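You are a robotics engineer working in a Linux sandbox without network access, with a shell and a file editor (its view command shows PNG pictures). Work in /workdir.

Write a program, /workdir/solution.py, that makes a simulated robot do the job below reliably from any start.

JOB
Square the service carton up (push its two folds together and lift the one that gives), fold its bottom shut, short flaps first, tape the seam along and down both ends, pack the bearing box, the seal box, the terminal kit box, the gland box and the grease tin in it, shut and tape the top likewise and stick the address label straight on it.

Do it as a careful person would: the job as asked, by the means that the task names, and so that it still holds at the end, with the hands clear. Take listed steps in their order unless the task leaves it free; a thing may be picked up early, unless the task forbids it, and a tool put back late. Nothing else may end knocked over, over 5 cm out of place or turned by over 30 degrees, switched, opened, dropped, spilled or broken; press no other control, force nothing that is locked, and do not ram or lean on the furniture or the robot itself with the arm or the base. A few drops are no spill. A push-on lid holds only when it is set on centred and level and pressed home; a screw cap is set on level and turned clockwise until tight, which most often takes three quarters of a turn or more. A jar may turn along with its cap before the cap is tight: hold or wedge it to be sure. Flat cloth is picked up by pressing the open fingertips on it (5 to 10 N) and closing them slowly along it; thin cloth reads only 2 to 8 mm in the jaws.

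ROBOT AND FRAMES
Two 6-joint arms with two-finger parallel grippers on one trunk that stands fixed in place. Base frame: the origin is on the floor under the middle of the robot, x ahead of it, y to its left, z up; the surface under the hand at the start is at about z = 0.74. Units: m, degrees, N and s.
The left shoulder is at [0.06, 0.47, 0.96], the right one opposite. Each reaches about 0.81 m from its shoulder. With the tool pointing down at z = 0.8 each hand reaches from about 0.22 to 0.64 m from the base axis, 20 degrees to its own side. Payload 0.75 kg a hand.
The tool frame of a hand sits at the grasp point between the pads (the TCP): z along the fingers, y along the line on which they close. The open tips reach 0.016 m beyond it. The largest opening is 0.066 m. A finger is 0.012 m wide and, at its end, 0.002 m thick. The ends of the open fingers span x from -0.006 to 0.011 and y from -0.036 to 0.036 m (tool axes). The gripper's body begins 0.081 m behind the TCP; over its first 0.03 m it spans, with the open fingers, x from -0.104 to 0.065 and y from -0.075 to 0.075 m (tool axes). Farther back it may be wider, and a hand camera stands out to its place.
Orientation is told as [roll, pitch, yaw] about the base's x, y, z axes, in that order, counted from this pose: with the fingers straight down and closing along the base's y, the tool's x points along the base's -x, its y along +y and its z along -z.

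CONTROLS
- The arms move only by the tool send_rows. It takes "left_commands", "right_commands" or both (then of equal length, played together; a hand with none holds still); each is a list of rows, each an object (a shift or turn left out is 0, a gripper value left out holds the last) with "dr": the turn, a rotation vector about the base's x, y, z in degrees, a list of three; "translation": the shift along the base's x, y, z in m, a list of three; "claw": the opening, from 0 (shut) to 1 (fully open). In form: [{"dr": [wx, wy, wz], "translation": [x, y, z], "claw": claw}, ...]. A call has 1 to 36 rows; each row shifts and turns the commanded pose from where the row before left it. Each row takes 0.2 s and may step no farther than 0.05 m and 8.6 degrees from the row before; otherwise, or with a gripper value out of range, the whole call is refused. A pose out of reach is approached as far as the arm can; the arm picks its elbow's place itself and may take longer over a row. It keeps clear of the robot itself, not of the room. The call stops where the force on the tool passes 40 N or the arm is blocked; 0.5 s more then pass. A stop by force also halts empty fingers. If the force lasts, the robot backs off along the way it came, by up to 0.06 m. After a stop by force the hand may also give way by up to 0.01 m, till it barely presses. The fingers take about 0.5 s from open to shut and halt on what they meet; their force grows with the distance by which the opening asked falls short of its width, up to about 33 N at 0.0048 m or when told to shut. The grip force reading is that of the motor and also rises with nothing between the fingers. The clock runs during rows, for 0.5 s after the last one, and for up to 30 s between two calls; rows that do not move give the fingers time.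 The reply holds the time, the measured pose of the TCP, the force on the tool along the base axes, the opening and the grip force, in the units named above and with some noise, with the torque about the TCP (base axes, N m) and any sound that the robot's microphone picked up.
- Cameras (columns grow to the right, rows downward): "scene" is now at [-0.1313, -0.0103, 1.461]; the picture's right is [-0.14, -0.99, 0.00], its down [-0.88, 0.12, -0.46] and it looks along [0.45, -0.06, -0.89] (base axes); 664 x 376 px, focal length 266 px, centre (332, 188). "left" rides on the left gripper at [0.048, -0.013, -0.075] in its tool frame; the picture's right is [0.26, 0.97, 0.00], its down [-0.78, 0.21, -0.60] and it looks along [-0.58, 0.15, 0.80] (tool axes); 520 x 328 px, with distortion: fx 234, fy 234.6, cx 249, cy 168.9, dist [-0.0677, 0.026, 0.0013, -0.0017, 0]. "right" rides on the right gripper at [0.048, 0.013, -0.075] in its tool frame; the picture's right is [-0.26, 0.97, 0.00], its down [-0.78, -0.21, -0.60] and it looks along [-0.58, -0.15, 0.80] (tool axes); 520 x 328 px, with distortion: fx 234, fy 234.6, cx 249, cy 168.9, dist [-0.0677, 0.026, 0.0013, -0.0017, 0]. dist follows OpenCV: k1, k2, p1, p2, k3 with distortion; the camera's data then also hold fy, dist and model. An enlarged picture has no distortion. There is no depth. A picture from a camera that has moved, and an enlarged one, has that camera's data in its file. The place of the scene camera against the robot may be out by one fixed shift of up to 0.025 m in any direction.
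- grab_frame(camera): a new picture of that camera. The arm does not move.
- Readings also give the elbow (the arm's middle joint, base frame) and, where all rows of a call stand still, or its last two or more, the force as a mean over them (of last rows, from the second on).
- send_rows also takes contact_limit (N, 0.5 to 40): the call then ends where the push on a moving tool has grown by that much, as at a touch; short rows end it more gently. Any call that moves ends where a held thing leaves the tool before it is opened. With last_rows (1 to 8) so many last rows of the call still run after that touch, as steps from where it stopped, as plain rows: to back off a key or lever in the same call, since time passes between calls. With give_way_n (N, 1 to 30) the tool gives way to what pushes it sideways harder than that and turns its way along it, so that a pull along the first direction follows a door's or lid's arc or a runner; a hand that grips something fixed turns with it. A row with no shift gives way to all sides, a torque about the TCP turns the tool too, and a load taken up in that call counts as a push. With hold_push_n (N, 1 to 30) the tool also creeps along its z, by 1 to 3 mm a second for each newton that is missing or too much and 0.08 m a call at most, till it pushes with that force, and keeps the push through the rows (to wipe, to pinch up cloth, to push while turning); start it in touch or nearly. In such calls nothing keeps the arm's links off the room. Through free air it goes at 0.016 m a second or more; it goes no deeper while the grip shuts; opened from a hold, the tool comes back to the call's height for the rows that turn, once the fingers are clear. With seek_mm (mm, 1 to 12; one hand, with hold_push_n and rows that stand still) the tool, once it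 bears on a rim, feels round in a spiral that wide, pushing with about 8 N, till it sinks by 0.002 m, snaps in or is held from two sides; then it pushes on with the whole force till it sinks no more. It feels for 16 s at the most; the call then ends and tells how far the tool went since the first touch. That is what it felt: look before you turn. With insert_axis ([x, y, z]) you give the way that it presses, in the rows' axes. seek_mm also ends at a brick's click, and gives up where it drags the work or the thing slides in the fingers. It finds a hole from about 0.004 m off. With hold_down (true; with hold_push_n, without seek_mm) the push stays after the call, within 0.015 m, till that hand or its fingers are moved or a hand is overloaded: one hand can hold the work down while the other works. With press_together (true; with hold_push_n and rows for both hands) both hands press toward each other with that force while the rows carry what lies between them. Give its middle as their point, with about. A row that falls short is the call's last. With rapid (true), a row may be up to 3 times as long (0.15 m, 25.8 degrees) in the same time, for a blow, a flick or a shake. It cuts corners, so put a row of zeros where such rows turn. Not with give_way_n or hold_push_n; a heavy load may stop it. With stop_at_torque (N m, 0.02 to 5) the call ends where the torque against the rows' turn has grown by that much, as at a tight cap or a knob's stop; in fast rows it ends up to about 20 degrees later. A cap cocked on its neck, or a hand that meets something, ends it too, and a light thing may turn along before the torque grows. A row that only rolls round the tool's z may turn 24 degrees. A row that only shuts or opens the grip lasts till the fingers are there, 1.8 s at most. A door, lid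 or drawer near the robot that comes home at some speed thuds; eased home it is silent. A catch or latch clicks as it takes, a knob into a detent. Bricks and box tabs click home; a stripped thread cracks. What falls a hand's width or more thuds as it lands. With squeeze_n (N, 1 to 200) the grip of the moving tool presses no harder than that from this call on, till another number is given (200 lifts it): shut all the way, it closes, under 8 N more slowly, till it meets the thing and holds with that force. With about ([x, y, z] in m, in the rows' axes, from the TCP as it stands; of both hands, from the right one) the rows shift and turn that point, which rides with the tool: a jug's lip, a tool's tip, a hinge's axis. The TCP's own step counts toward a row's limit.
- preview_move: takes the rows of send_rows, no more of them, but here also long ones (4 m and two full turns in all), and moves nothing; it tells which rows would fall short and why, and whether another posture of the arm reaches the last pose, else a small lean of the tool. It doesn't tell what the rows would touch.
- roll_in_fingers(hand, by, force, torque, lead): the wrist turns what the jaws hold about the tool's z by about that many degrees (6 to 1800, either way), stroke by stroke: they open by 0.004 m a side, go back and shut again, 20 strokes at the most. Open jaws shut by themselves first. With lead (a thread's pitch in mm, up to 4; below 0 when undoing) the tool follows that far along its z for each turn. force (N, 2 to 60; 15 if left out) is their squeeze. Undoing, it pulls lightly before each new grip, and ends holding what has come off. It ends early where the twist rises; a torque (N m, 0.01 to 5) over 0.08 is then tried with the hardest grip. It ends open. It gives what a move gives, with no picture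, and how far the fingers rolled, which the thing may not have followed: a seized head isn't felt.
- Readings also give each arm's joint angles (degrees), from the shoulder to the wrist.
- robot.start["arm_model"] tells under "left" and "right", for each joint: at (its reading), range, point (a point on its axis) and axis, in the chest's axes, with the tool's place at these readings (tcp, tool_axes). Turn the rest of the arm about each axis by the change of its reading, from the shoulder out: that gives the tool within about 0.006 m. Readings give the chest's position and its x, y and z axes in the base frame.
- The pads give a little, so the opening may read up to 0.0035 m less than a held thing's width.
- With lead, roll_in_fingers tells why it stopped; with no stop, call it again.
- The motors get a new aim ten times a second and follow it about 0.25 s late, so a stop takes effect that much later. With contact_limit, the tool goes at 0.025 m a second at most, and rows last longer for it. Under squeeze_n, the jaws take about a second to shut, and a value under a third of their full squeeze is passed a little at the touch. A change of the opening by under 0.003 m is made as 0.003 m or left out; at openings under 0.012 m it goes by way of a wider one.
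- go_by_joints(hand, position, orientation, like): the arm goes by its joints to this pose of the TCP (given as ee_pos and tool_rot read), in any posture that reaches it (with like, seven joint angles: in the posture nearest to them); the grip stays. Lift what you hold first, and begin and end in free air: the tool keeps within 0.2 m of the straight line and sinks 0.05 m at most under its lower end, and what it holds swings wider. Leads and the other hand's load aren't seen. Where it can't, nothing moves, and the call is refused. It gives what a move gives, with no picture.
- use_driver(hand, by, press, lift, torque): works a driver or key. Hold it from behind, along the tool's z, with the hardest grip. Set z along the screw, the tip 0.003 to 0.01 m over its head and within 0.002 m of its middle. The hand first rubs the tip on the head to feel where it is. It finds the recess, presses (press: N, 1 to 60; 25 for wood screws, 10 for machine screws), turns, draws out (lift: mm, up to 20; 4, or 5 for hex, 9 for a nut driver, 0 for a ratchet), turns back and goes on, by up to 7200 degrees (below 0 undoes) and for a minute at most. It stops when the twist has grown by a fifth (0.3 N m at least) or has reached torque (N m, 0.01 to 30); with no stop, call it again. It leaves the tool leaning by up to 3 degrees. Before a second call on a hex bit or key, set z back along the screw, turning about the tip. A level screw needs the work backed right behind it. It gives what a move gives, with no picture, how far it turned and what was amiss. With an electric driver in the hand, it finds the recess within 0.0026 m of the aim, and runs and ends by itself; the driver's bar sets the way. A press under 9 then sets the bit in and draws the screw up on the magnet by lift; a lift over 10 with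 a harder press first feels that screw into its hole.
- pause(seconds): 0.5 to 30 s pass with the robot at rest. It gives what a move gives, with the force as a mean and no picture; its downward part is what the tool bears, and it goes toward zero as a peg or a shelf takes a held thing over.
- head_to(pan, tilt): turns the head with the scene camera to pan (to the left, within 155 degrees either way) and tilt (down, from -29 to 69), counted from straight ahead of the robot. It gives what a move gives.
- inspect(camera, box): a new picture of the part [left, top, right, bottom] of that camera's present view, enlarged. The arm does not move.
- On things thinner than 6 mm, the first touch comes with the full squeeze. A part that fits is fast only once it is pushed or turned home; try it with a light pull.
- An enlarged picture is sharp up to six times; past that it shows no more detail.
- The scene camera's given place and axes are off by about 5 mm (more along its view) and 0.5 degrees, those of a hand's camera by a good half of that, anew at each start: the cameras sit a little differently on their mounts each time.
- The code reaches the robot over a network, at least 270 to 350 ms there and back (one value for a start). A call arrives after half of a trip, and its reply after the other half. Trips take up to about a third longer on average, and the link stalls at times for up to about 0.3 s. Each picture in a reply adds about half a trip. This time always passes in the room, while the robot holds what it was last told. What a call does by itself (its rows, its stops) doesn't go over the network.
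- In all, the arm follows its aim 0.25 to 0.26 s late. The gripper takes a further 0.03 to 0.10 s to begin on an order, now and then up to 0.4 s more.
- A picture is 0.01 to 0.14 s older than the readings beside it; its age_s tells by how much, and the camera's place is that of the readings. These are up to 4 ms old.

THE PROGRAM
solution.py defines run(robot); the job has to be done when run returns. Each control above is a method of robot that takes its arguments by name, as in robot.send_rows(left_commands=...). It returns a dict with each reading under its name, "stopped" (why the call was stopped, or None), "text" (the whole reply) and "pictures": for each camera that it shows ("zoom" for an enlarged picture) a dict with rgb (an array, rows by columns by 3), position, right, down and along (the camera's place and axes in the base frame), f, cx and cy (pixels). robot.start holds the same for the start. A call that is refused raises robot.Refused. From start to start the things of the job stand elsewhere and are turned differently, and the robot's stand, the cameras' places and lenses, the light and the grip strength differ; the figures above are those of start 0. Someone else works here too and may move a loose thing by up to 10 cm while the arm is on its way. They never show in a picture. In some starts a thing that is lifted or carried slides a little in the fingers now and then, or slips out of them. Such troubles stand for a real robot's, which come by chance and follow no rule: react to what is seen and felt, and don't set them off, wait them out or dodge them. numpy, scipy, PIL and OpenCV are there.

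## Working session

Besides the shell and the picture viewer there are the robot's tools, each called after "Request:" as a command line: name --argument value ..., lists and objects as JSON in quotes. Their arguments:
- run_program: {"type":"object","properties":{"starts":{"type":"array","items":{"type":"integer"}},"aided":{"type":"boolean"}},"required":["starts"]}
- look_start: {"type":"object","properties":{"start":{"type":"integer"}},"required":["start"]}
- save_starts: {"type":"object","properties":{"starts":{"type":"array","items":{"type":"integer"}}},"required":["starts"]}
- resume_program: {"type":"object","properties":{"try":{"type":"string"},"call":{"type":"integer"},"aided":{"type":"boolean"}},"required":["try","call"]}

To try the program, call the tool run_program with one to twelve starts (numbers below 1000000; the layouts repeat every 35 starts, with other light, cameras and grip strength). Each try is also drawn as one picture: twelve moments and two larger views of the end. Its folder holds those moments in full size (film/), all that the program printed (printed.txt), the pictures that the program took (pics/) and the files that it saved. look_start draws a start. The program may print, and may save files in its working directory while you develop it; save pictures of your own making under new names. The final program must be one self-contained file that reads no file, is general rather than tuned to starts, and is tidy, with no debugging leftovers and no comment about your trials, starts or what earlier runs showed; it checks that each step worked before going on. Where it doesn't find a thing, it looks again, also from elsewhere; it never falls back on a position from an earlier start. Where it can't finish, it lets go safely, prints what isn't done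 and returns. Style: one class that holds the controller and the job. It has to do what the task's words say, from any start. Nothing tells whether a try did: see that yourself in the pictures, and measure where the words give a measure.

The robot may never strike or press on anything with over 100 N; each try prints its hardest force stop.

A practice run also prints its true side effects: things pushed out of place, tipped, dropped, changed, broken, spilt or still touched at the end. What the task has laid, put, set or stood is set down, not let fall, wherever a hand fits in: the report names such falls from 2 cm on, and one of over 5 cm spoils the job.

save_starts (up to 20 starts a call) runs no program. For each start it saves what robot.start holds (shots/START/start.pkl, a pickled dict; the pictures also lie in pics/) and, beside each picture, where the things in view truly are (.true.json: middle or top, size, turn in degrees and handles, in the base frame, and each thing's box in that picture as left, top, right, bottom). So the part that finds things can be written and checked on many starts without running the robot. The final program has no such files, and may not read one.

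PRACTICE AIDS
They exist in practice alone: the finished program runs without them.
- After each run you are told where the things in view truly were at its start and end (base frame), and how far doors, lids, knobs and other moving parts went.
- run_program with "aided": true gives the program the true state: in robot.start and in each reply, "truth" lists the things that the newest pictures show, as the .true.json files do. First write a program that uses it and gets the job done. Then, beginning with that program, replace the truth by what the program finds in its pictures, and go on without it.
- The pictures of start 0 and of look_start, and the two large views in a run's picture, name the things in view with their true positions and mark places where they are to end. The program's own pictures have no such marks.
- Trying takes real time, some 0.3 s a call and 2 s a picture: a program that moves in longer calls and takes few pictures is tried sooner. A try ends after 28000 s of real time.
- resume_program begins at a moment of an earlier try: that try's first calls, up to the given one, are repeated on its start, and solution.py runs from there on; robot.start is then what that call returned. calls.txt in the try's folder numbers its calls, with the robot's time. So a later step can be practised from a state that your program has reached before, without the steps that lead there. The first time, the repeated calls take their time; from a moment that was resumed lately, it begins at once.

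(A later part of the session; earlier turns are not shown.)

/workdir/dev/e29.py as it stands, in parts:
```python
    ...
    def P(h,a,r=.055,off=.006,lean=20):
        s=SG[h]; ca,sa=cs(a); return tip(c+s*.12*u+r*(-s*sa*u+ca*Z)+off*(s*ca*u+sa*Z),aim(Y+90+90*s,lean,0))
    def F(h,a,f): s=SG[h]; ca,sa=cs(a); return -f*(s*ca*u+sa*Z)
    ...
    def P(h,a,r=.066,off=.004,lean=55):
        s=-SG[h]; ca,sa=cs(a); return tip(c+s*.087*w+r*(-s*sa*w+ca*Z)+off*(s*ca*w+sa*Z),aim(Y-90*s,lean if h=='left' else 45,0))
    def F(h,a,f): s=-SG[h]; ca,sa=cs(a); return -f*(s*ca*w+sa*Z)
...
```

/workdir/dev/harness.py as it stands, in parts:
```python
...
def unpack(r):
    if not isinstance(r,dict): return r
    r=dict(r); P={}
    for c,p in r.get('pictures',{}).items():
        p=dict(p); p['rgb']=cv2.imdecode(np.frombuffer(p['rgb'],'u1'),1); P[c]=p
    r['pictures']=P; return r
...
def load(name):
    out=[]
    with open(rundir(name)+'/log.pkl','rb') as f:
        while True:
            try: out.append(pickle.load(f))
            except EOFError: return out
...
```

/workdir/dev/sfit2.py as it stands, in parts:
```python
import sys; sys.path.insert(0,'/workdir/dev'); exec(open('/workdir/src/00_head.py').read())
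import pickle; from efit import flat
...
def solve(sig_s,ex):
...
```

View /workdir/dev/v.png

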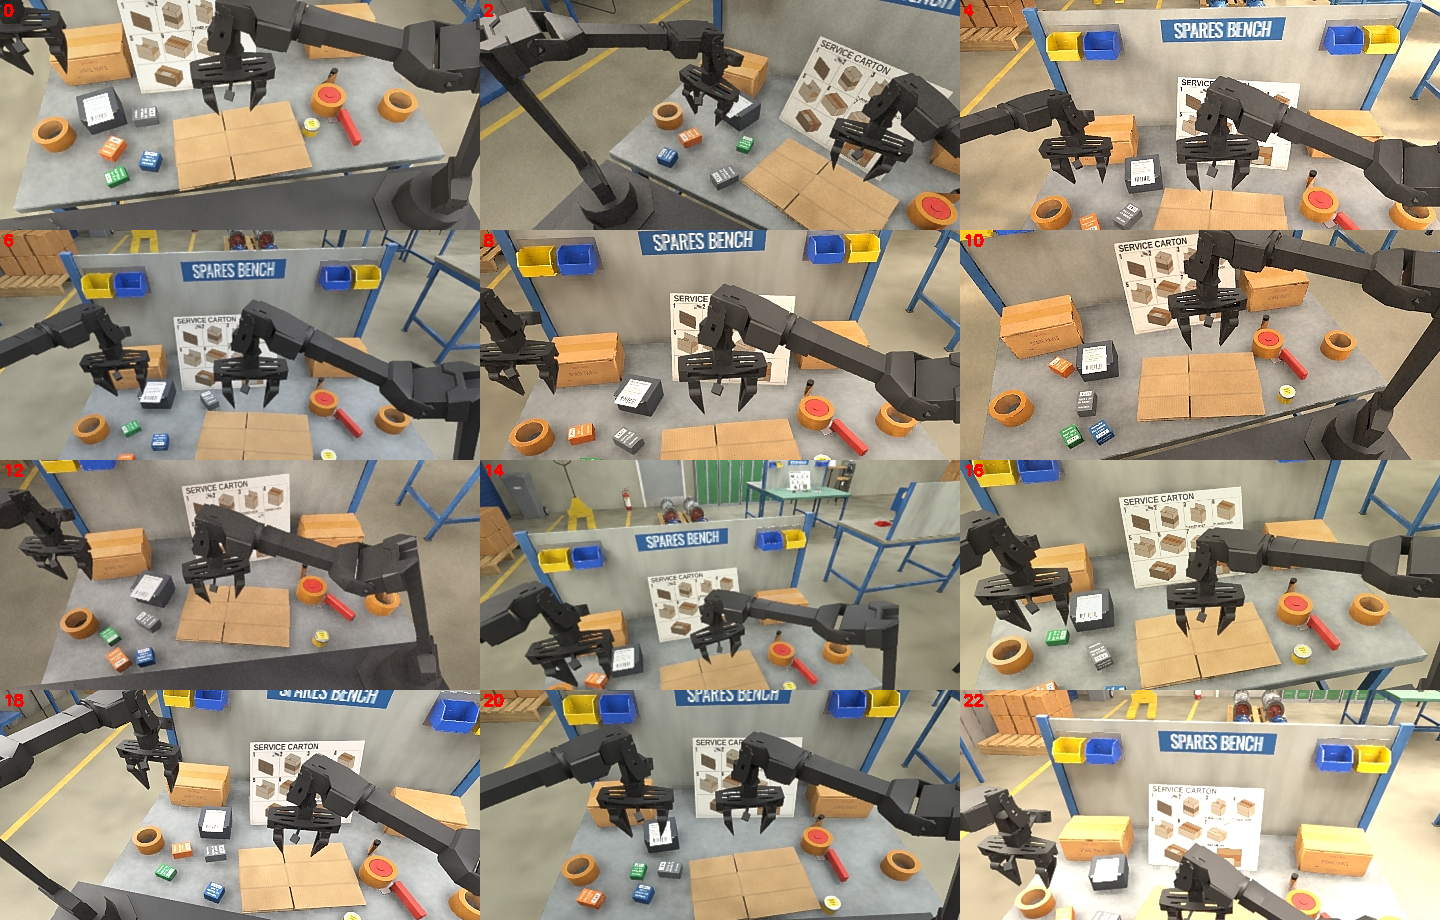

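```bash
cd /workdir; cat > src/00_head.py <<'E'
"""Erects, packs, tapes and labels the service carton.

Lengths are in metres, angles in degrees. A pose is (position, rotation matrix) in the base frame; a waypoint
adds the wrench that the hand is to exert there. A place is (x, y, yaw) on the bench. A shape is a list of convex
parts, each given by its corners. The carton's axes are u (along the seam), w (across it) and up.
"""
from itertools import product

import cv2
import numpy as np
from scipy.ndimage import gaussian_filter1d
from scipy.spatial.transform import Rotation


def vec(*values):
    return np.array(values[0] if len(values) == 1 else values, float)


X, Y, Z = np.eye(3)
ZERO = np.zeros(3)
DOWN = np.diag([-1., 1., -1.])
LEFT, RIGHT = HANDS = ('left', 'right')
SIDE = {LEFT: 1, RIGHT: -1}
BENCH = 0.74

JOINT_LOW = vec(-175, -104, 2, -175, 1, -175)
JOINT_HIGH = vec(175, 70, 178, 175, 126, 175)
STIFFNESS = vec(78, 180, 180, 50, 50, 20)           # N m per radian
UPPER_ARM, FOREARM, HAND_LENGTH = vec(.06, 0, .3), .3, .1998
EASY_REACH = .565                                   # farther from the shoulder the force reading is unusable
OPENING = .066
TIP = vec(0, 0, .016)
HULL = vec([(x, y * s, z) for s in (-1, 1) for x, y, z in (
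    (0, .036, .016), (.022, .075, -.072), (-.022, .075, -.072), (.022, .075, -.1), (-.022, .075, -.1),
    (.065, .027, -.065), (.065, .027, -.092), (-.115, .022, -.1), (-.115, .022, -.145),
    (.04, .04, -.22), (-.04, .04, -.22))])
CAMERA_EYE = {hand: vec(.048, -.013 * SIDE[hand], -.075) for hand in HANDS}

# How far things may be from where they read. An arm's rows: six joints, its camera's shift and turn, its foot's.
ARM_DOUBT = vec([1, .6, .6], [3, 3, 3], [.003] * 3, [.35] * 3, [.004] * 3, [.4, .4, .01])
SCENE_DOUBT = vec([.015] * 3, [.6] * 3)

WARM = vec(1, 0, -1)


def unit(v):
    return v / np.linalg.norm(v, axis=-1, keepdims=True)


def cos_sin(angle):
    return np.cos(np.radians(angle)), np.sin(np.radians(angle))


def bearing(v):
    return np.degrees(np.arctan2(v[1], v[0]))


def wrap(angle, period=360):
    return (angle + period / 2) % period - period / 2


def spin(rotation_vector):
    return cv2.Rodrigues(np.radians(rotation_vector))[0]


def rotvec(matrix):
    return Rotation.from_matrix(matrix).as_rotvec(degrees=True)


def rz(angle):
    return spin(Z * angle)


def aim(heading, lean=0., roll=0.):
    """Fingers leaning from straight down toward a heading, then rolled about themselves."""
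    return rz(heading) @ spin(-Y * lean) @ DOWN @ rz(roll)


def at(point, rotation, force=ZERO, offset=TIP):
    """The waypoint that has the tool's point `offset` at `point`, pushing there with `force`."""
    arm = rotation @ offset
    return point - arm, rotation, np.r_[force, np.cross(arm, force)]


def shifted(pose, by=ZERO, force=ZERO):
    return at(pose[0] + by, pose[1], force, ZERO)


def facing(hand, eye, target, roll=0.):
    """The waypoint that has the hand's camera at `eye` and shows the target clear of the fingers."""
    sight = unit(target - eye)
    rotation = aim(bearing(sight), np.degrees(np.arccos(-sight[2])), roll) @ spin(vec(6 * SIDE[hand], 23, 0))
    return at(eye, rotation, offset=CAMERA_EYE[hand])


def blend(a, b, share):
    return (a[0] + (b[0] - a[0]) * share, spin(rotvec(b[1] @ a[1].T) * share) @ a[1],
            *(x + (y - x) * share for x, y in zip(a[2:], b[2:])))


def steps_between(a, b, shift, turn):
    return int(np.ceil(max(np.linalg.norm(b[0] - a[0]) / shift, np.linalg.norm(rotvec(b[1] @ a[1].T)) / turn) - 1e-6))


def lowest(pose):
    return pose[0][2] + (HULL @ pose[1][2]).min()


def shoulder(hand):
    return vec(.06, .47 * SIDE[hand], .96)


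def stretch(hand, pose):
    """The wrist's distance from the shoulder."""
    return np.linalg.norm(pose[0] - pose[1][:, 2] * HAND_LENGTH - shoulder(hand))


def forward(hand, joints):
    """The tool's pose, and each joint's axis and pivot."""
    twist = -SIDE[hand] * Z
    point, rotation, hinges = shoulder(hand), np.eye(3), []
    for angle, axis, link in zip(joints, (twist, Y, Y, twist, Y, twist),
                                 (ZERO, UPPER_ARM, Z * FOREARM, ZERO, ZERO, Z * HAND_LENGTH)):
        hinges.append((rotation @ axis, point))
        rotation = rotation @ spin(axis * angle)
        point = point + rotation @ link
    return point, rotation, hinges


def jacobian(hand, joints):
    point, _, hinges = forward(hand, joints)
    axes, pivots = map(np.array, zip(*hinges))
    return np.c_[np.cross(axes, point - pivots), axes].T


def inverse(hand, pose):
    """Joint angles with the elbow up and the wrist bent forward; NaN out of reach."""
    wrist = pose[0] - pose[1][:, 2] * HAND_LENGTH - shoulder(hand)
    upper, crank = np.linalg.norm(UPPER_ARM), np.arctan2(UPPER_ARM[0], UPPER_ARM[2])
    cosine = (wrist @ wrist - upper ** 2 - FOREARM ** 2) / (2 * upper * FOREARM)
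    if abs(cosine) > 1:
        return np.full(6, np.nan)
    bend = np.arccos(cosine)
    lift = np.degrees(np.arctan2(np.hypot(*wrist[:2]), wrist[2]) - crank
                      - np.arctan2(FOREARM * np.sin(bend), upper + FOREARM * cosine))
    waist, elbow = bearing(wrist), np.degrees(bend + crank)
    rest = (rz(waist) @ spin(Y * (lift + elbow))).T @ pose[1]
    sign = -SIDE[hand]
    return vec(sign * waist, lift, elbow, sign * bearing(rest[:, 2]), np.degrees(np.arccos(np.clip(rest[2, 2], -1, 1))),
               sign * bearing((-rest[2, 0], rest[2, 1])))


def block(xs, ys, zs):
    return vec(list(product(xs, ys, zs)))


def drum(x, y, radius, zs):
    return vec([(x + radius * c, y + radius * s, z) for c, s in zip(*cos_sin(np.arange(0, 360, 15))) for z in zs])


def spot(place, height=0.):
    return vec(place[0], place[1], BENCH + height)


def placed(shape, place):
    rotation = rz(place[2])
    return [spot(place) + part @ rotation.T for part in shape]


def flat_carton():
    """The upper faces of the folded carton, about the middle of the wall that it lies on."""
    left = [block((-.1178, .046), (-.1356, .1356), [0]), block((-.1215, .05), (-.05, .05), [0])]
    right = [block((.054, .2878), (-.137, .137), [.0147]), block((.05, .2915), (-.052, .052), [.0147])]
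    return [part + np.outer(.009 + .019 * part[:, 0], Z) for part in left] + right


def project(view, points):
    local = (points - view['eye']) @ view['axes']
    return view['centre'] + view['focal'] * local[..., :2] / np.maximum(local[..., 2:], .02)


def sample(image, pixels):
    """The image's values at these pixels; NaN outside it."""
    grid = pixels.astype('f4').reshape(len(pixels), -1, 2)
    values = cv2.remap(image, grid[..., 0], grid[..., 1], cv2.INTER_LINEAR, borderValue=(np.nan,) * 3)
    return values.reshape(pixels.shape[:-1] + image.shape[2:])


def silhouette(pixels, shape, size):
    """The mask of a shape whose corners show at these pixels, and the rim of each part as corner indices."""
    mask, rims, first = np.zeros(size, 'f4'), [], 0
    for part in shape:
        rims.append(first + cv2.convexHull(pixels[first:first + len(part)].astype('f4'), returnPoints=False)[:, 0])
        cv2.fillConvexPoly(mask, (pixels[rims[-1]] * 16).round().astype('i4'), 1, shift=4)
        first += len(part)
    return mask, rims


def edge_marks(view, shape, tint, reach):
    """Looks across the shape's outline, `reach` pixels to each side, for where the tint ends.

    Gives each outline point as weights of the corners, its outward normal and the edge found (NaN for none).
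    """
    corners = np.concatenate(shape)
    pixels, each = project(view, corners), np.eye(len(corners))
    mask, rims = silhouette(pixels, shape, view['rgb'].shape[:2])
    weights, tangents = [], []
    for a, b in ((a, b) for rim in rims for a, b in zip(rim, np.roll(rim, -1))):
        count = min(int(np.linalg.norm(pixels[b] - pixels[a]) / 8 + .5), 40)
        weights += [each[a] + (each[b] - each[a]) * (i + .5) / count for i in range(count)]
        tangents += [pixels[b] - pixels[a]] * count
    weights, tangents = vec(weights), unit(vec(tangents))
    points, normals = project(view, weights @ corners), tangents[:, ::-1] * (1, -1)
    outer = sample(mask, points[:, None] + normals[:, None] * vec(2.5, 5, 8)[:, None]).max(1) < .5
    weights, tangents, points, normals = (x[outer] for x in (weights, tangents, points, normals))
    if not outer.any():
        return weights, normals, points
    offsets = np.arange(-reach - 4, reach + 4.01, .5)
    colours = sample(view['rgb'], points[:, None, None] + offsets[:, None, None] * normals[:, None, None]
                     + np.arange(-2, 3)[:, None] * tangents[:, None, None]).mean(2)
    fall = np.nan_to_num(-2 * gaussian_filter1d(colours @ tint, 2, axis=1, order=1))
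    light = colours.max(2)
    fall[~(np.roll(light, -7, 1) > .35 * np.roll(light, 7, 1)) & (tint.sum() == 0)] = 0     # hidden by an arm
    fall[:, :8] = fall[:, -8:] = 0
    best = np.clip(fall.argmax(1), 1, len(offsets) - 2)
    before, peak, after = (fall[np.arange(len(best)), best + i] for i in (-1, 0, 1))
    found = offsets[best] + .25 * (before - after) / np.minimum(before - 2 * peak + after, -1e-6)
    found[(peak < 4) | (before <= 0) | (after <= 0)] = np.nan
    return weights, normals, points + found[:, None] * normals


def fit_outline(model, guess, doubt, tint, reach):
    """Tunes the values of `model` (values -> shape, views) until the shape's outline lies on the pictures' edges.

    Gives the values and the share of the outline that the pictures confirm.
    """
    def misses(change):
        shape, views = model(guess + change * doubt)
        corners = np.concatenate(shape)
        return np.concatenate([((project(view, weights @ corners) - edges) * normals).sum(1)
                               for view, (weights, normals, edges) in zip(views, marks)])

    change = np.zeros(len(guess))
    for pixels in np.r_[np.geomspace(reach, 4, 5).round(), 4]:
        shape, views = model(guess + change * doubt)
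        marks = [edge_marks(view, shape, tint, pixels) for view in views]
        for scale in pixels / vec(3, 5, 7):
            miss = misses(change)
            slopes = np.nan_to_num([misses(change + step) - miss for step in np.eye(len(guess)) * .01]) / .01
            weighted = slopes * np.nan_to_num(.25 / (scale ** 2 + miss ** 2))
            change -= np.linalg.solve(weighted @ slopes.T + np.eye(len(guess)), weighted @ np.nan_to_num(miss) + change)
    return guess + change * doubt, np.mean(np.abs(np.r_[misses(change), np.inf]) < 1.5)


class Trouble(Exception):
    """A step has not worked."""
E
cat > src/10_arms.py <<'E'


class Packer:
    def __init__(self, robot):
        self.robot = robot
        self.reading = dict(robot.start)
        self.error = {LEFT: ARM_DOUBT * 0, RIGHT: ARM_DOUBT * 0, 'scene': SCENE_DOUBT * 0}
        self.goal = {hand: shifted(self.read_pose(hand)) for hand in HANDS}
        self.command = {hand: self.read_pose(hand) for hand in HANDS}
        self.last_way = {hand: np.zeros(6) for hand in HANDS}
        self.trim = {hand: np.zeros(6) for hand in HANDS}
        self.load = {hand: (0, ZERO) for hand in HANDS}
        self.heard = []

    # ---- The arms: soft joints with friction, which read a few degrees wrong ----

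    def call(self, control, **arguments):
        try:
            reply = getattr(self.robot, control)(**arguments)
        except self.robot.Refused as refusal:
            raise Trouble(f'{control} was refused: {refusal}')
        self.reading.update(reply)
        self.heard += [line for line in reply['text'].splitlines() if line.startswith('heard')]
        return reply

    def read_pose(self, hand):
        angles = self.reading[hand + '_tool_rot']
        return vec(self.reading[hand + '_ee_pos']), Rotation.from_euler('xyz', angles, degrees=True).as_matrix() @ DOWN

    def opening(self, hand):
        return self.reading[hand + '_opening']

    def true_pose(self, hand, joints):
        error = self.error[hand]
        point, rotation, _ = forward(hand, joints + error[:2].ravel())
        tilt = spin(error[5])
        return shoulder(hand) + error[4] + tilt @ (point - shoulder(hand)), tilt @ rotation

    def pose(self, hand):
        return self.true_pose(hand, inverse(hand, self.read_pose(hand)))

    def joints(self, hand, pose):
        """What the joints read when the tool truly has this pose."""
        error = self.error[hand]
        back = spin(-error[5])
        return inverse(hand, (shoulder(hand) + back @ (pose[0] - shoulder(hand) - error[4]), back @ pose[1])) - error[:2].ravel()

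    def reachable(self, hand, pose, margin=8):
        joints = self.joints(hand, pose)
        return stretch(hand, pose) < EASY_REACH and np.all((JOINT_LOW + margin < joints) & (joints < JOINT_HIGH - margin))

    def lead(self, hand, waypoint, way):
        """The command that holds a waypoint against the arm's sag, its friction, its load and the push asked."""
        joints = self.joints(hand, waypoint)
        if not np.all((JOINT_LOW < joints) & (joints < JOINT_HIGH)):
            raise Trouble(f'the {hand} arm cannot reach {waypoint[0].round(3)}')
        rates = jacobian(hand, joints)
        lever = rates[2]
        sag = vec(0, -.15 - 2.2 * lever[1], .45, -2.6 * lever[3], -1.2 * lever[4], 0)
        friction = vec(.15, .1 + 1.15 * abs(lever[1]), .32, .18, .22, .1)
        weight, centre = self.load[hand]
        wrench = waypoint[2] + at(ZERO, waypoint[1], Z * weight, centre)[2]
        return forward(hand, joints - sag + friction * way + np.degrees(wrench @ rates / STIFFNESS) + self.trim[hand])[:2]

    def move(self, left=None, right=None, speed=.15, turning=35, rows=1, rest=1, claw=None, sliding=1., **options):
        """Takes each hand through its waypoint or list of waypoints, in step with the other."""
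        routes = {hand: route if isinstance(route, list) else [route]
                  for hand, route in zip(HANDS, (left, right)) if route is not None}
        ticks = [{hand: (self.goal[hand], self.last_way[hand], self.command[hand]) for hand in routes}]
        for leg in range(max(map(len, routes.values()))):
            ends = {hand: (ticks[-1][hand][0], route[min(leg, len(route) - 1)]) for hand, route in routes.items()}
            count = max(rows, *(steps_between(*pair, speed * .2, turning * .2) for pair in ends.values()))
            for share in np.arange(1, count + 1) / count:
                before, after = ticks[-1], {}
                for hand, pair in ends.items():
                    waypoint = blend(*pair, share)
                    turned = self.joints(hand, waypoint) - self.joints(hand, before[hand][0])
                    way = np.clip(before[hand][1] + turned / .04, -1, 1)
                    after[hand] = waypoint, way, self.lead(hand, waypoint, way * sliding)
                parts = max(1, *(steps_between(before[hand][2], after[hand][2], .049, 8.5) for hand in routes))
                ticks += [{hand: (*after[hand][:2], blend(before[hand][2], after[hand][2], (i + 1) / parts))
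                           for hand in routes} for i in range(parts)]
        ticks += ticks[-1:] * rest
        claws = claw if isinstance(claw, dict) else dict.fromkeys(routes, claw)
        for first in range(0, len(ticks) - 1, 36):
            self.send(ticks[first:first + 37], claws, options)

    def send(self, ticks, claws, options):
        commands = {}
        for hand in ticks[0]:
            poses = [tick[hand][2] for tick in ticks]
            rows = [{'translation': (b[0] - a[0]).tolist(), 'dr': rotvec(b[1] @ a[1].T).tolist()}
                    for a, b in zip(poses, poses[1:])]
            if claws.get(hand) is not None:
                rows[0]['claw'] = float(claws[hand])
            commands[hand + '_commands'] = rows
        reply = self.call('send_rows', **commands, **options)
        for hand, state in ticks[-1].items():
            self.goal[hand], self.last_way[hand], self.command[hand] = state
        if reply['stopped'] or 'out of reach' in reply['text']:
            for hand in ticks[0]:
                self.goal[hand], self.command[hand] = shifted(self.pose(hand)), self.read_pose(hand)
                self.trim[hand] = np.zeros(6)
            raise Trouble(f'a move was cut short ({reply["stopped"] or "out of reach"})')

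    def shift(self, left=None, right=None, **options):
        self.move(*(by if by is None else shifted(self.goal[hand], by) for hand, by in zip(HANDS, (left, right))), **options)

    def grip(self, claw, *hands, **options):
        self.move(**{hand: self.goal[hand] for hand in hands}, claw=claw, rest=4, **options)

    def travel(self, left=None, right=None, **options):
        """Goes through free air by the joints, sinking no lower than at either end."""
        routes = {}
        ends = {hand: end for hand, end in zip(HANDS, (left, right)) if end is not None}
        spans = {hand: (self.joints(hand, self.goal[hand]), self.joints(hand, end)) for hand, end in ends.items()}
        widest = np.max([np.abs(last - first) for first, last in spans.values()])
        if np.isnan(widest):
            raise Trouble('a pose is out of reach')
        for hand, (first, last) in spans.items():
            floor = min(lowest(self.goal[hand]), lowest(ends[hand]))
            poses = [self.true_pose(hand, joints) for joints in np.linspace(first, last, int(widest / 7) + 2)[1:]]
            routes[hand] = [shifted(pose, Z * max(0, floor - lowest(pose))) for pose in poses]
            self.trim[hand] = np.zeros(6)
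        self.move(**routes, speed=.22, turning=40, **options)

    def restart_arm(self, hand, pose):
        """Brings an arm, whatever its posture and last command, to a pose in free air."""
        self.trim[hand], self.last_way[hand] = np.zeros(6), np.zeros(6)
        command = self.lead(hand, pose, 0)
        self.call('go_by_joints', hand=hand, position=command[0].tolist(), like=np.insert(self.joints(hand, pose), 2, 0).tolist(),
                  orientation=Rotation.from_matrix(command[1] @ DOWN).as_euler('xyz', degrees=True).tolist())
        self.goal[hand], self.command[hand] = pose, command

    def lag(self, hand):
        return self.goal[hand][0] - self.pose(hand)[0]

    def settle(self, *hands, rounds=2, free=ZERO):
        """Trims away what is left between the hands and their goals, except along the direction `free`."""
        for _ in range(rounds):
            lags = {hand: self.lag(hand) - free * (free @ self.lag(hand)) for hand in hands}
            lags = {hand: np.clip(lag, -.008, .008) for hand, lag in lags.items() if np.linalg.norm(lag) > .001}
            if not lags:
                return
            for hand, lag in lags.items():
                rates = jacobian(hand, self.joints(hand, self.goal[hand]))
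                turn = np.r_[np.degrees(np.linalg.solve(rates[:3, :3], lag)), ZERO]
                turn[np.abs(turn) < .04] = 0
                self.trim[hand] = self.trim[hand] + turn * np.where(self.last_way[hand] * turn < 0, .5, 1)
                self.last_way[hand] = np.where(turn, np.sign(turn), self.last_way[hand])
            self.move(**{hand: self.goal[hand] for hand in lags})

    def feel(self, *hands, way=-Z, step=.004, most=.04, lag=.0035):
        """Steps the hands along a direction until each is held up, and leaves them just touching."""
        touches = {}
        for _ in range(round(most / step)):
            self.shift(**{hand: way * step for hand in hands if hand not in touches}, speed=.03)
            for hand in hands:
                if hand not in touches and self.lag(hand) @ way > lag:
                    touches[hand] = shifted(self.goal[hand], -way * (self.lag(hand) @ way))
            if len(touches) == len(hands):
                return self.move(**touches, sliding=0)
        raise Trouble('nothing was felt where something should be')
E
python3 - <<'E'
import sys; sys.path.insert(0,'/workdir/dev')
import harness
L=harness.load('057_start21')
for n,kw,r in L[3:10]:
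    r=harness.unpack(r)
    print(n,kw if n!='go_by_joints' else '', 'left_ee_pos' in r, {c:(p['rgb'].shape,{a:b for a,b in p.items() if a in('f','fy','cx','cy','dist','model')}) for c,p in r['pictures'].items()})
L=harness.load('053')
for n,kw,r in L:
    if 'heard' in r['text']: print([l for l in r['text'].split('\n') if 'heard' in l], r.get('heard'))
E
```

```text
head_to {'pan': 0, 'tilt': 55} True {}
grab_frame {'camera': 'scene'} False {'scene': ((376, 664, 3), {'f': 269.9, 'cx': 332.0, 'cy': 188.0})}
inspect {'camera': 'scene', 'box': [249, 122, 443, 232]} False {'zoom': ((376, 664, 3), {'f': 922.7, 'cx': 284.1, 'cy': 225.6})}
go_by_joints  True {}
pause {'seconds': 0.5} True {}
grab_frame {'camera': 'left'} False {'left': ((328, 520, 3), {'f': 234.0, 'cx': 249.0, 'cy': 168.9, 'fy': 234.6, 'dist': array([-0.0677,  0.026 ,  0.0013, -0.0017,  0.    ]), 'model': 'radial'})}
go_by_joints  True {}
['heard: rip'] rip
['heard: snap, rip'] snap, rip
['heard: rip'] rip
['heard: snap'] snap
```

```bash
cd /workdir; python3 - <<'E'
import re
s=open('src/10_arms.py').read()
s=s.replace("        self.heard += [line for line in reply['text'].splitlines() if line.startswith('heard')]\n","        self.heard += reply.get('heard') or ''\n").replace("self.heard = []","self.heard = ''")
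open('src/10_arms.py','w').write(s)
E
cat > src/20_eyes.py <<'E'

    # ---- The cameras ----

    def snap(self, camera, box=None):
        """A picture without distortion, with the camera's pose as it reads."""
        reply = self.call('inspect', camera=camera, box=box) if box else self.call('grab_frame', camera=camera)
        picture, = reply['pictures'].values()
        view = dict(camera=camera, rgb=picture['rgb'].astype('f4'), eye=vec(picture['position']),
                    axes=np.c_[picture['right'], picture['down'], picture['along']],
                    focal=vec(picture['f'], picture.get('fy', picture['f'])), centre=vec(picture['cx'], picture['cy']))
        if picture.get('dist') is not None:
            lens = np.r_[np.c_[np.diag(view['focal']), view['centre']], [Z]]
            maps = cv2.initUndistortRectifyMap(lens, vec(picture['dist']), None, lens, view['rgb'].shape[1::-1], cv2.CV_32F)
            view['rgb'] = sample(view['rgb'], np.dstack(maps))
        if camera in HANDS:
            point, rotation = self.read_pose(camera)
            view.update(joints=inverse(camera, (point, rotation)), eye=(view['eye'] - point) @ rotation,
                        axes=rotation.T @ view['axes'])
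        return view

    def corrected(self, view):
        camera = view['camera']
        point, rotation = self.true_pose(camera, view['joints']) if camera in HANDS else (ZERO, np.eye(3))
        shift, turn = self.error[camera][2:4] if camera in HANDS else self.error[camera]
        return dict(view, eye=point + rotation @ (view['eye'] + shift), axes=rotation @ spin(turn) @ view['axes'])

    def look(self, camera):
        return self.corrected(self.snap(camera))

    def zoom_box(self, point, radius):
        """The part of the scene camera's view that holds a ball of this radius."""
        view = self.corrected(self.overview)
        size = vec(view['rgb'].shape[1::-1])
        half = size * np.clip(radius * view['focal'][1] / np.linalg.norm(point - view['eye']) / size[1], 1 / 12, .5)
        middle = np.clip(project(view, point), half, size - half)
        return np.r_[middle - half, middle + half].round().astype(int).tolist()

    def zoom(self, point, radius):
        return self.corrected(self.snap('scene', self.zoom_box(point, radius)))

    def search(self, view, shape, likeness, around, half_size, yaws, cell=.003):
        """The place near `around` at which a shape best covers the pixels of its colour, and how well (up to 1)."""
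        height = max(part[:, 2].max() for part in shape)
        xs, ys = (middle + np.arange(-half, half, cell) for middle, half in zip(around, half_size))
        ground = np.dstack([*np.meshgrid(xs, ys, indexing='ij'), np.full((len(xs), len(ys)), BENCH + height)])
        score = np.nan_to_num(likeness(self.balanced(view, sample(view['rgb'], project(view, ground))))).astype('f4')
        half, best = int(max(np.abs(part).max() for part in shape) * 1.3 / cell) + 12, (-1, None)
        for yaw in yaws:
            rays = np.concatenate(placed(shape, (*around[:2], yaw))) - view['eye']
            hits = view['eye'] + rays * (BENCH + height - view['eye'][2]) / rays[:, 2:]
            inside = silhouette((hits[:, :2] - around[:2])[:, ::-1] / cell + half, shape, (2 * half + 1,) * 2)[0]
            border = cv2.dilate(inside, np.ones((7, 7))) - inside
            match = cv2.filter2D(score, -1, inside / inside.sum() - border / border.sum(), borderType=cv2.BORDER_CONSTANT)
            i, j = np.unravel_index(match.argmax(), match.shape)
            best = max(best, (match[i, j], (xs[i], ys[j], yaw)))
        return vec(best[1]), best[0]

    def balanced(self, view, colours):
        """Colours as multiples of the bench's."""
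        bench = sample(view['rgb'], project(view, block(np.arange(.32, .62, .01), np.arange(-.6, .6, .01), [BENCH])))
        return colours / np.nanmedian(bench, 0)

    def locate(self, shape, guess, views, tint=WARM, reach=20, doubt=(.02, .02, 5)):
        return fit_outline(lambda place: (placed(shape, place), views), vec(guess), vec(doubt), tint, reach)

    def calibration_poses(self, hand, target, count=9):
        """Poses that show the target, with the joints set as differently as may be."""
        poses = [facing(hand, vec(x, target[1] + y * SIDE[hand], z), target, roll)
                 for x, y, z, roll in product((.24, .33, .42, .51), (-.1, .02, .14, .26), (1, 1.1, 1.18), range(0, 360, 45))]
        poses = [pose for pose in poses if self.reachable(hand, pose, 14) and lowest(pose) > .92
                 and (pose[0] + HULL @ pose[1].T)[:, 0].max() < .6 and np.linalg.norm(pose[0] - target) > .22]
        joints = vec([self.joints(hand, pose) for pose in poses])
        apart = np.linalg.norm((joints[:, None] - joints) * (2, 2, 2, 1, 1.5, .7), axis=2)
        chosen = [np.argmin(np.abs(joints - self.joints(hand, self.goal[hand])).sum(1))]
        while len(chosen) < count:
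            chosen.append(apart[chosen].min(0).argmax())
        for i in range(1, count):
            chosen[i:] = sorted(chosen[i:], key=lambda other: apart[chosen[i - 1], other])
        return [poses[i] for i in chosen]

    def fit_errors(self, place, views):
        """Finds the arms' and cameras' errors from pictures of the flat carton."""
        def model(values):
            rows = values.reshape(-1, 3)
            self.error = {LEFT: rows[1:7], RIGHT: rows[7:13], 'scene': rows[13:]}
            return placed(flat_carton(), rows[0]), [self.corrected(view) for view in views]

        guess = np.r_[[place], self.error[LEFT], self.error[RIGHT], self.error['scene']].ravel()
        values, _ = fit_outline(model, guess, np.r_[[(.03, .03, 3)], ARM_DOUBT, ARM_DOUBT, SCENE_DOUBT].ravel(), WARM, 45)
        shape, views = model(values)
        return values[:3], [confirmed(view, shape, WARM) for view in views]
E
python3 - <<'E'
s=open('/workdir/src/00_head.py').read()
s=s.replace('''def fit_outline(model, guess, doubt, tint, reach):
    """Tunes the values of `model` (values -> shape, views) until the shape's outline lies on the pictures' edges.

    Gives the values and the share of the outline that the pictures confirm.
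    """
''','''def confirmed(view, shape, tint):
    """The share of the shape's outline that lies on an edge of the picture."""
    weights, _, edges = edge_marks(view, shape, tint, 4)
    return np.sum(np.linalg.norm(project(view, weights @ np.concatenate(shape)) - edges, axis=1) < 1.5) / max(len(edges), 1)


def fit_outline(model, guess, doubt, tint, reach):
    """Tunes the values of `model` (values -> shape, views) until the shape's outline lies on the pictures' edges."""
''').replace("    return guess + change * doubt, np.mean(np.abs(np.r_[misses(change), np.inf]) < 1.5)\n","    return guess + change * doubt\n")
s=s.replace('''class Trouble(Exception):''','''def tan(colours):
    """How much like card these colours are, from 0 to 1."""
    red, green, blue = np.moveaxis(colours, -1, 0)
    return np.clip((red - blue) / (red + 1e-3) * 8 - .6, 0, 1) * (green > .68 * red) * (blue > .3 * red) * (red > .6)


class Trouble(Exception):''')
open('/workdir/src/00_head.py','w').write(s)
s=open('/workdir/src/20_eyes.py').read()
s=s.replace("values, _ = fit_outline","values = fit_outline")
s=s.replace("        return fit_outline(lambda place: (placed(shape, place), views), vec(guess), vec(doubt), tint, reach)\n","""        place = fit_outline(lambda values: (placed(shape, values), views), vec(guess), vec(doubt), tint, reach)
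        return place, max(confirmed(view, placed(shape, place), tint) for view in views)
""")
open('/workdir/src/20_eyes.py','w').write(s)
E
cat > dev/build.sh <<'E'
#!/bin/bash
cat /workdir/src/*.py > /workdir/dev/job.py
E
chmod +x dev/build.sh; dev/build.sh
cat > dev/t_cal.py <<'E'
import sys,time; sys.path.insert(0,'/workdir/dev')
from job import *; import harness
np.set_printoptions(precision=2,suppress=True,linewidth=200)
class Fake:
    Refused=KeyError
    def grab_frame(s,**k): return s.next
    inspect=grab_frame
for run in('057_start21','057_start3','057_start12'):
    L=harness.load(run); F=Fake(); F.start=harness.unpack(L[0][2]); P=Packer(F); V=[]; T={}
    for n,kw,r in L[1:]:
        if isinstance(r,str): continue
        r=harness.unpack(r); P.reading.update(r)
        for t in r.get('truth') or []: T.setdefault(t['name'],t)
        if n in('grab_frame','inspect'):
            F.next=r; c=kw['camera']
            if c=='scene' or P.reading[c+'_joint angles'][5]>0: V.append(P.snap(c))
    t=T['service carton']; t0=time.time()
    pl,sc=P.search(P.corrected(V[0]),flat_carton(),tan,vec(.45,0),(.35,.6),range(-130,-49,3),.004); print(run,pl*[1e3,1e3,1],sc,t['centre'],t['yaw'],time.time()-t0)
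    Vh={h:[v for v in V if v['camera']==h] for h in HANDS}; rng=np.random.default_rng(0)
    tests=[(h,at(vec(x,y*SIDE[h],.86),aim(hd*SIDE[h],l,r))) for h in HANDS for x,y,hd,l,r in((.4,.05,-90,30,0),(.4,.3,0,0,0),(.35,.05,0,40,0),(.5,.1,-60,45,90))]
    ref=None
    for n in(99,9,9,9,6,6):
        P.error={k:v*0 for k,v in P.error.items()}; t0=time.time()
        sub=[V[1]]+[Vh[h][i] for h in HANDS for i in rng.permutation(len(Vh[h]))[:n]]
        p,q=P.fit_errors(pl,sub)
        got=vec([(P.true_pose(h,inverse(h,w))[0]-spot(p))@rz(p[2]) for h,w in tests])*1e3
        if ref is None: ref=got; print({k:(v*[[1e3] if i in((2,4) if k!='scene' else (0,)) else [1] for i in range(len(v))]).ravel() for k,v in P.error.items()})
        print(n,p*[1e3,1e3,1],'q',np.sort(q)[[0,1,len(q)//2]],'err',np.linalg.norm(got-ref,axis=1),round(time.time()-t0,1))
E
python3 dev/t_cal.py
```

```text
057_start21 [456.  48. -91.] 0.9130358 [0.44, 0.035, 0.742] -90.0 0.2304694652557373
{'left': array([-0.92, -0.05, -0.43,  2.15,  2.99, -1.61, -0.93,  1.5 ,  3.19, -0.29, -0.13,  0.02,  3.37,  1.17,  3.4 , -0.2 ,  0.53,  0.  ]), 'right': array([ 1.16,  0.08,  0.08, -2.22, -1.11,  1.17,  4.67,  3.09,  3.09,  0.28,  0.05, -0.01, -2.62, -0.22,  5.49, -0.47, -0.08,  0.  ]), 'scene': array([ -5.75, -10.12,  -2.89,  -0.44,   0.53,   0.26])}
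99 [436.85  34.28 -89.55] q [0.54 0.59 0.8 ] err [0. 0. 0. 0. 0. 0. 0. 0.] 12.6
9 [437.85  33.86 -89.59] q [0.67 0.71 0.86] err [0.86 0.94 0.97 0.96 0.92 0.46 1.03 0.77] 3.7
9 [437.69  34.7  -89.58] q [0.56 0.63 0.78] err [1.13 1.34 1.18 1.01 0.2  1.07 0.48 0.18] 3.6
9 [436.89  35.23 -89.45] q [0.68 0.69 0.86] err [1.45 1.21 1.66 1.33 0.71 0.62 1.23 0.51] 3.8
6 [435.95  34.62 -89.56] q [0.58 0.71 0.8 ] err [1.01 1.15 1.37 0.72 0.87 1.58 1.34 0.85] 2.7
6 [437.47  35.75 -89.49] q [0.56 0.72 0.8 ] err [0.97 0.75 0.98 0.87 2.81 2.54 2.83 2.81] 2.4
057_start3 [396. -40. -76.] 0.6952254 [0.383, -0.044, 0.742] -78.0 0.17246127128601074
{'left': array([-0.17, -0.29, -0.01,  1.38, -0.43, -1.47,  3.25,  1.63, -0.3 , -0.33,  0.06, -0.01,  0.09,  1.03,  1.85, -0.04,  0.1 ,  0.  ]), 'right': array([-0.91, -0.42, -0.17,  1.87,  1.09, -1.51,  0.49,  1.57, -0.89, -0.2 , -0.47, -0.03,  1.03, -0.16,  3.32, -0.18,  0.61, -0.  ]), 'scene': array([-10.21, -13.83, -29.67,   0.28,  -0.65,   0.09])}
99 [381.93 -45.82 -77.93] q [0.54 0.6  0.83] err [0. 0. 0. 0. 0. 0. 0. 0.] 13.8
9 [382.37 -45.3  -77.91] q [0.6  0.72 0.81] err [0.29 0.42 0.15 0.37 0.81 0.74 0.85 0.69] 3.9
9 [382.08 -45.47 -77.85] q [0.61 0.7  0.81] err [0.27 0.67 0.25 0.51 0.57 0.89 0.58 0.6 ] 3.8
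9 [382.34 -45.68 -77.95] q [0.6  0.68 0.8 ] err [0.63 0.59 0.68 0.64 0.74 1.22 0.61 0.73] 3.9
6 [382.02 -45.79 -77.8 ] q [0.6  0.7  0.83] err [0.95 1.28 0.8  1.09 0.7  1.2  0.8  0.7 ] 2.7
6 [380.7  -46.02 -77.91] q [0.61 0.7  0.84] err [0.8  1.15 0.78 1.02 0.81 1.04 1.31 0.6 ] 2.8
057_start12 [ 464.   32. -103.] 0.89398247 [0.446, 0.031, 0.742] -102.0 0.2279677391052246
{'left': array([ 1.28,  0.  , -0.41, -2.46, -2.18, -5.42,  2.23,  3.66, -0.06, -0.46, -0.44,  0.03, -2.29, -2.03,  7.2 ,  0.22,  0.61, -0.  ]), 'right': array([ 0.52,  0.22, -0.15, -2.53,  1.39, -2.5 ,  0.3 , -0.11, -1.97, -0.06, -0.14, -0.03,  2.71,  2.08,  4.17, -0.54, -0.15,  0.  ]), 'scene': array([ -1.22,   0.05, -15.21,   0.24,   0.29,  -0.67])}
99 [ 446.61   27.63 -102.61] q [0.42 0.55 0.81] err [0. 0. 0. 0. 0. 0. 0. 0.] 13.9
9 [ 445.36   27.72 -102.53] q [0.58 0.69 0.82] err [0.79 1.52 1.81 0.34 0.31 0.16 0.49 0.31] 3.8
9 [ 446.85   27.82 -102.61] q [0.58 0.59 0.78] err [0.84 1.16 0.84 0.75 0.57 0.27 0.69 0.4 ] 3.6
9 [ 446.18   27.51 -102.54] q [0.55 0.56 0.81] err [0.38 0.61 0.9  0.34 1.05 1.11 1.   1.08] 3.2
6 [ 446.68   27.79 -102.55] q [0.68 0.74 0.79] err [1.51 2.44 2.22 1.16 0.49 0.18 0.8  0.38] 2.4
6 [ 448.09   27.14 -102.53] q [0.63 0.78 0.83] err [1.45 1.34 1.63 1.5  0.84 0.99 1.   1.24] 2.6
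```

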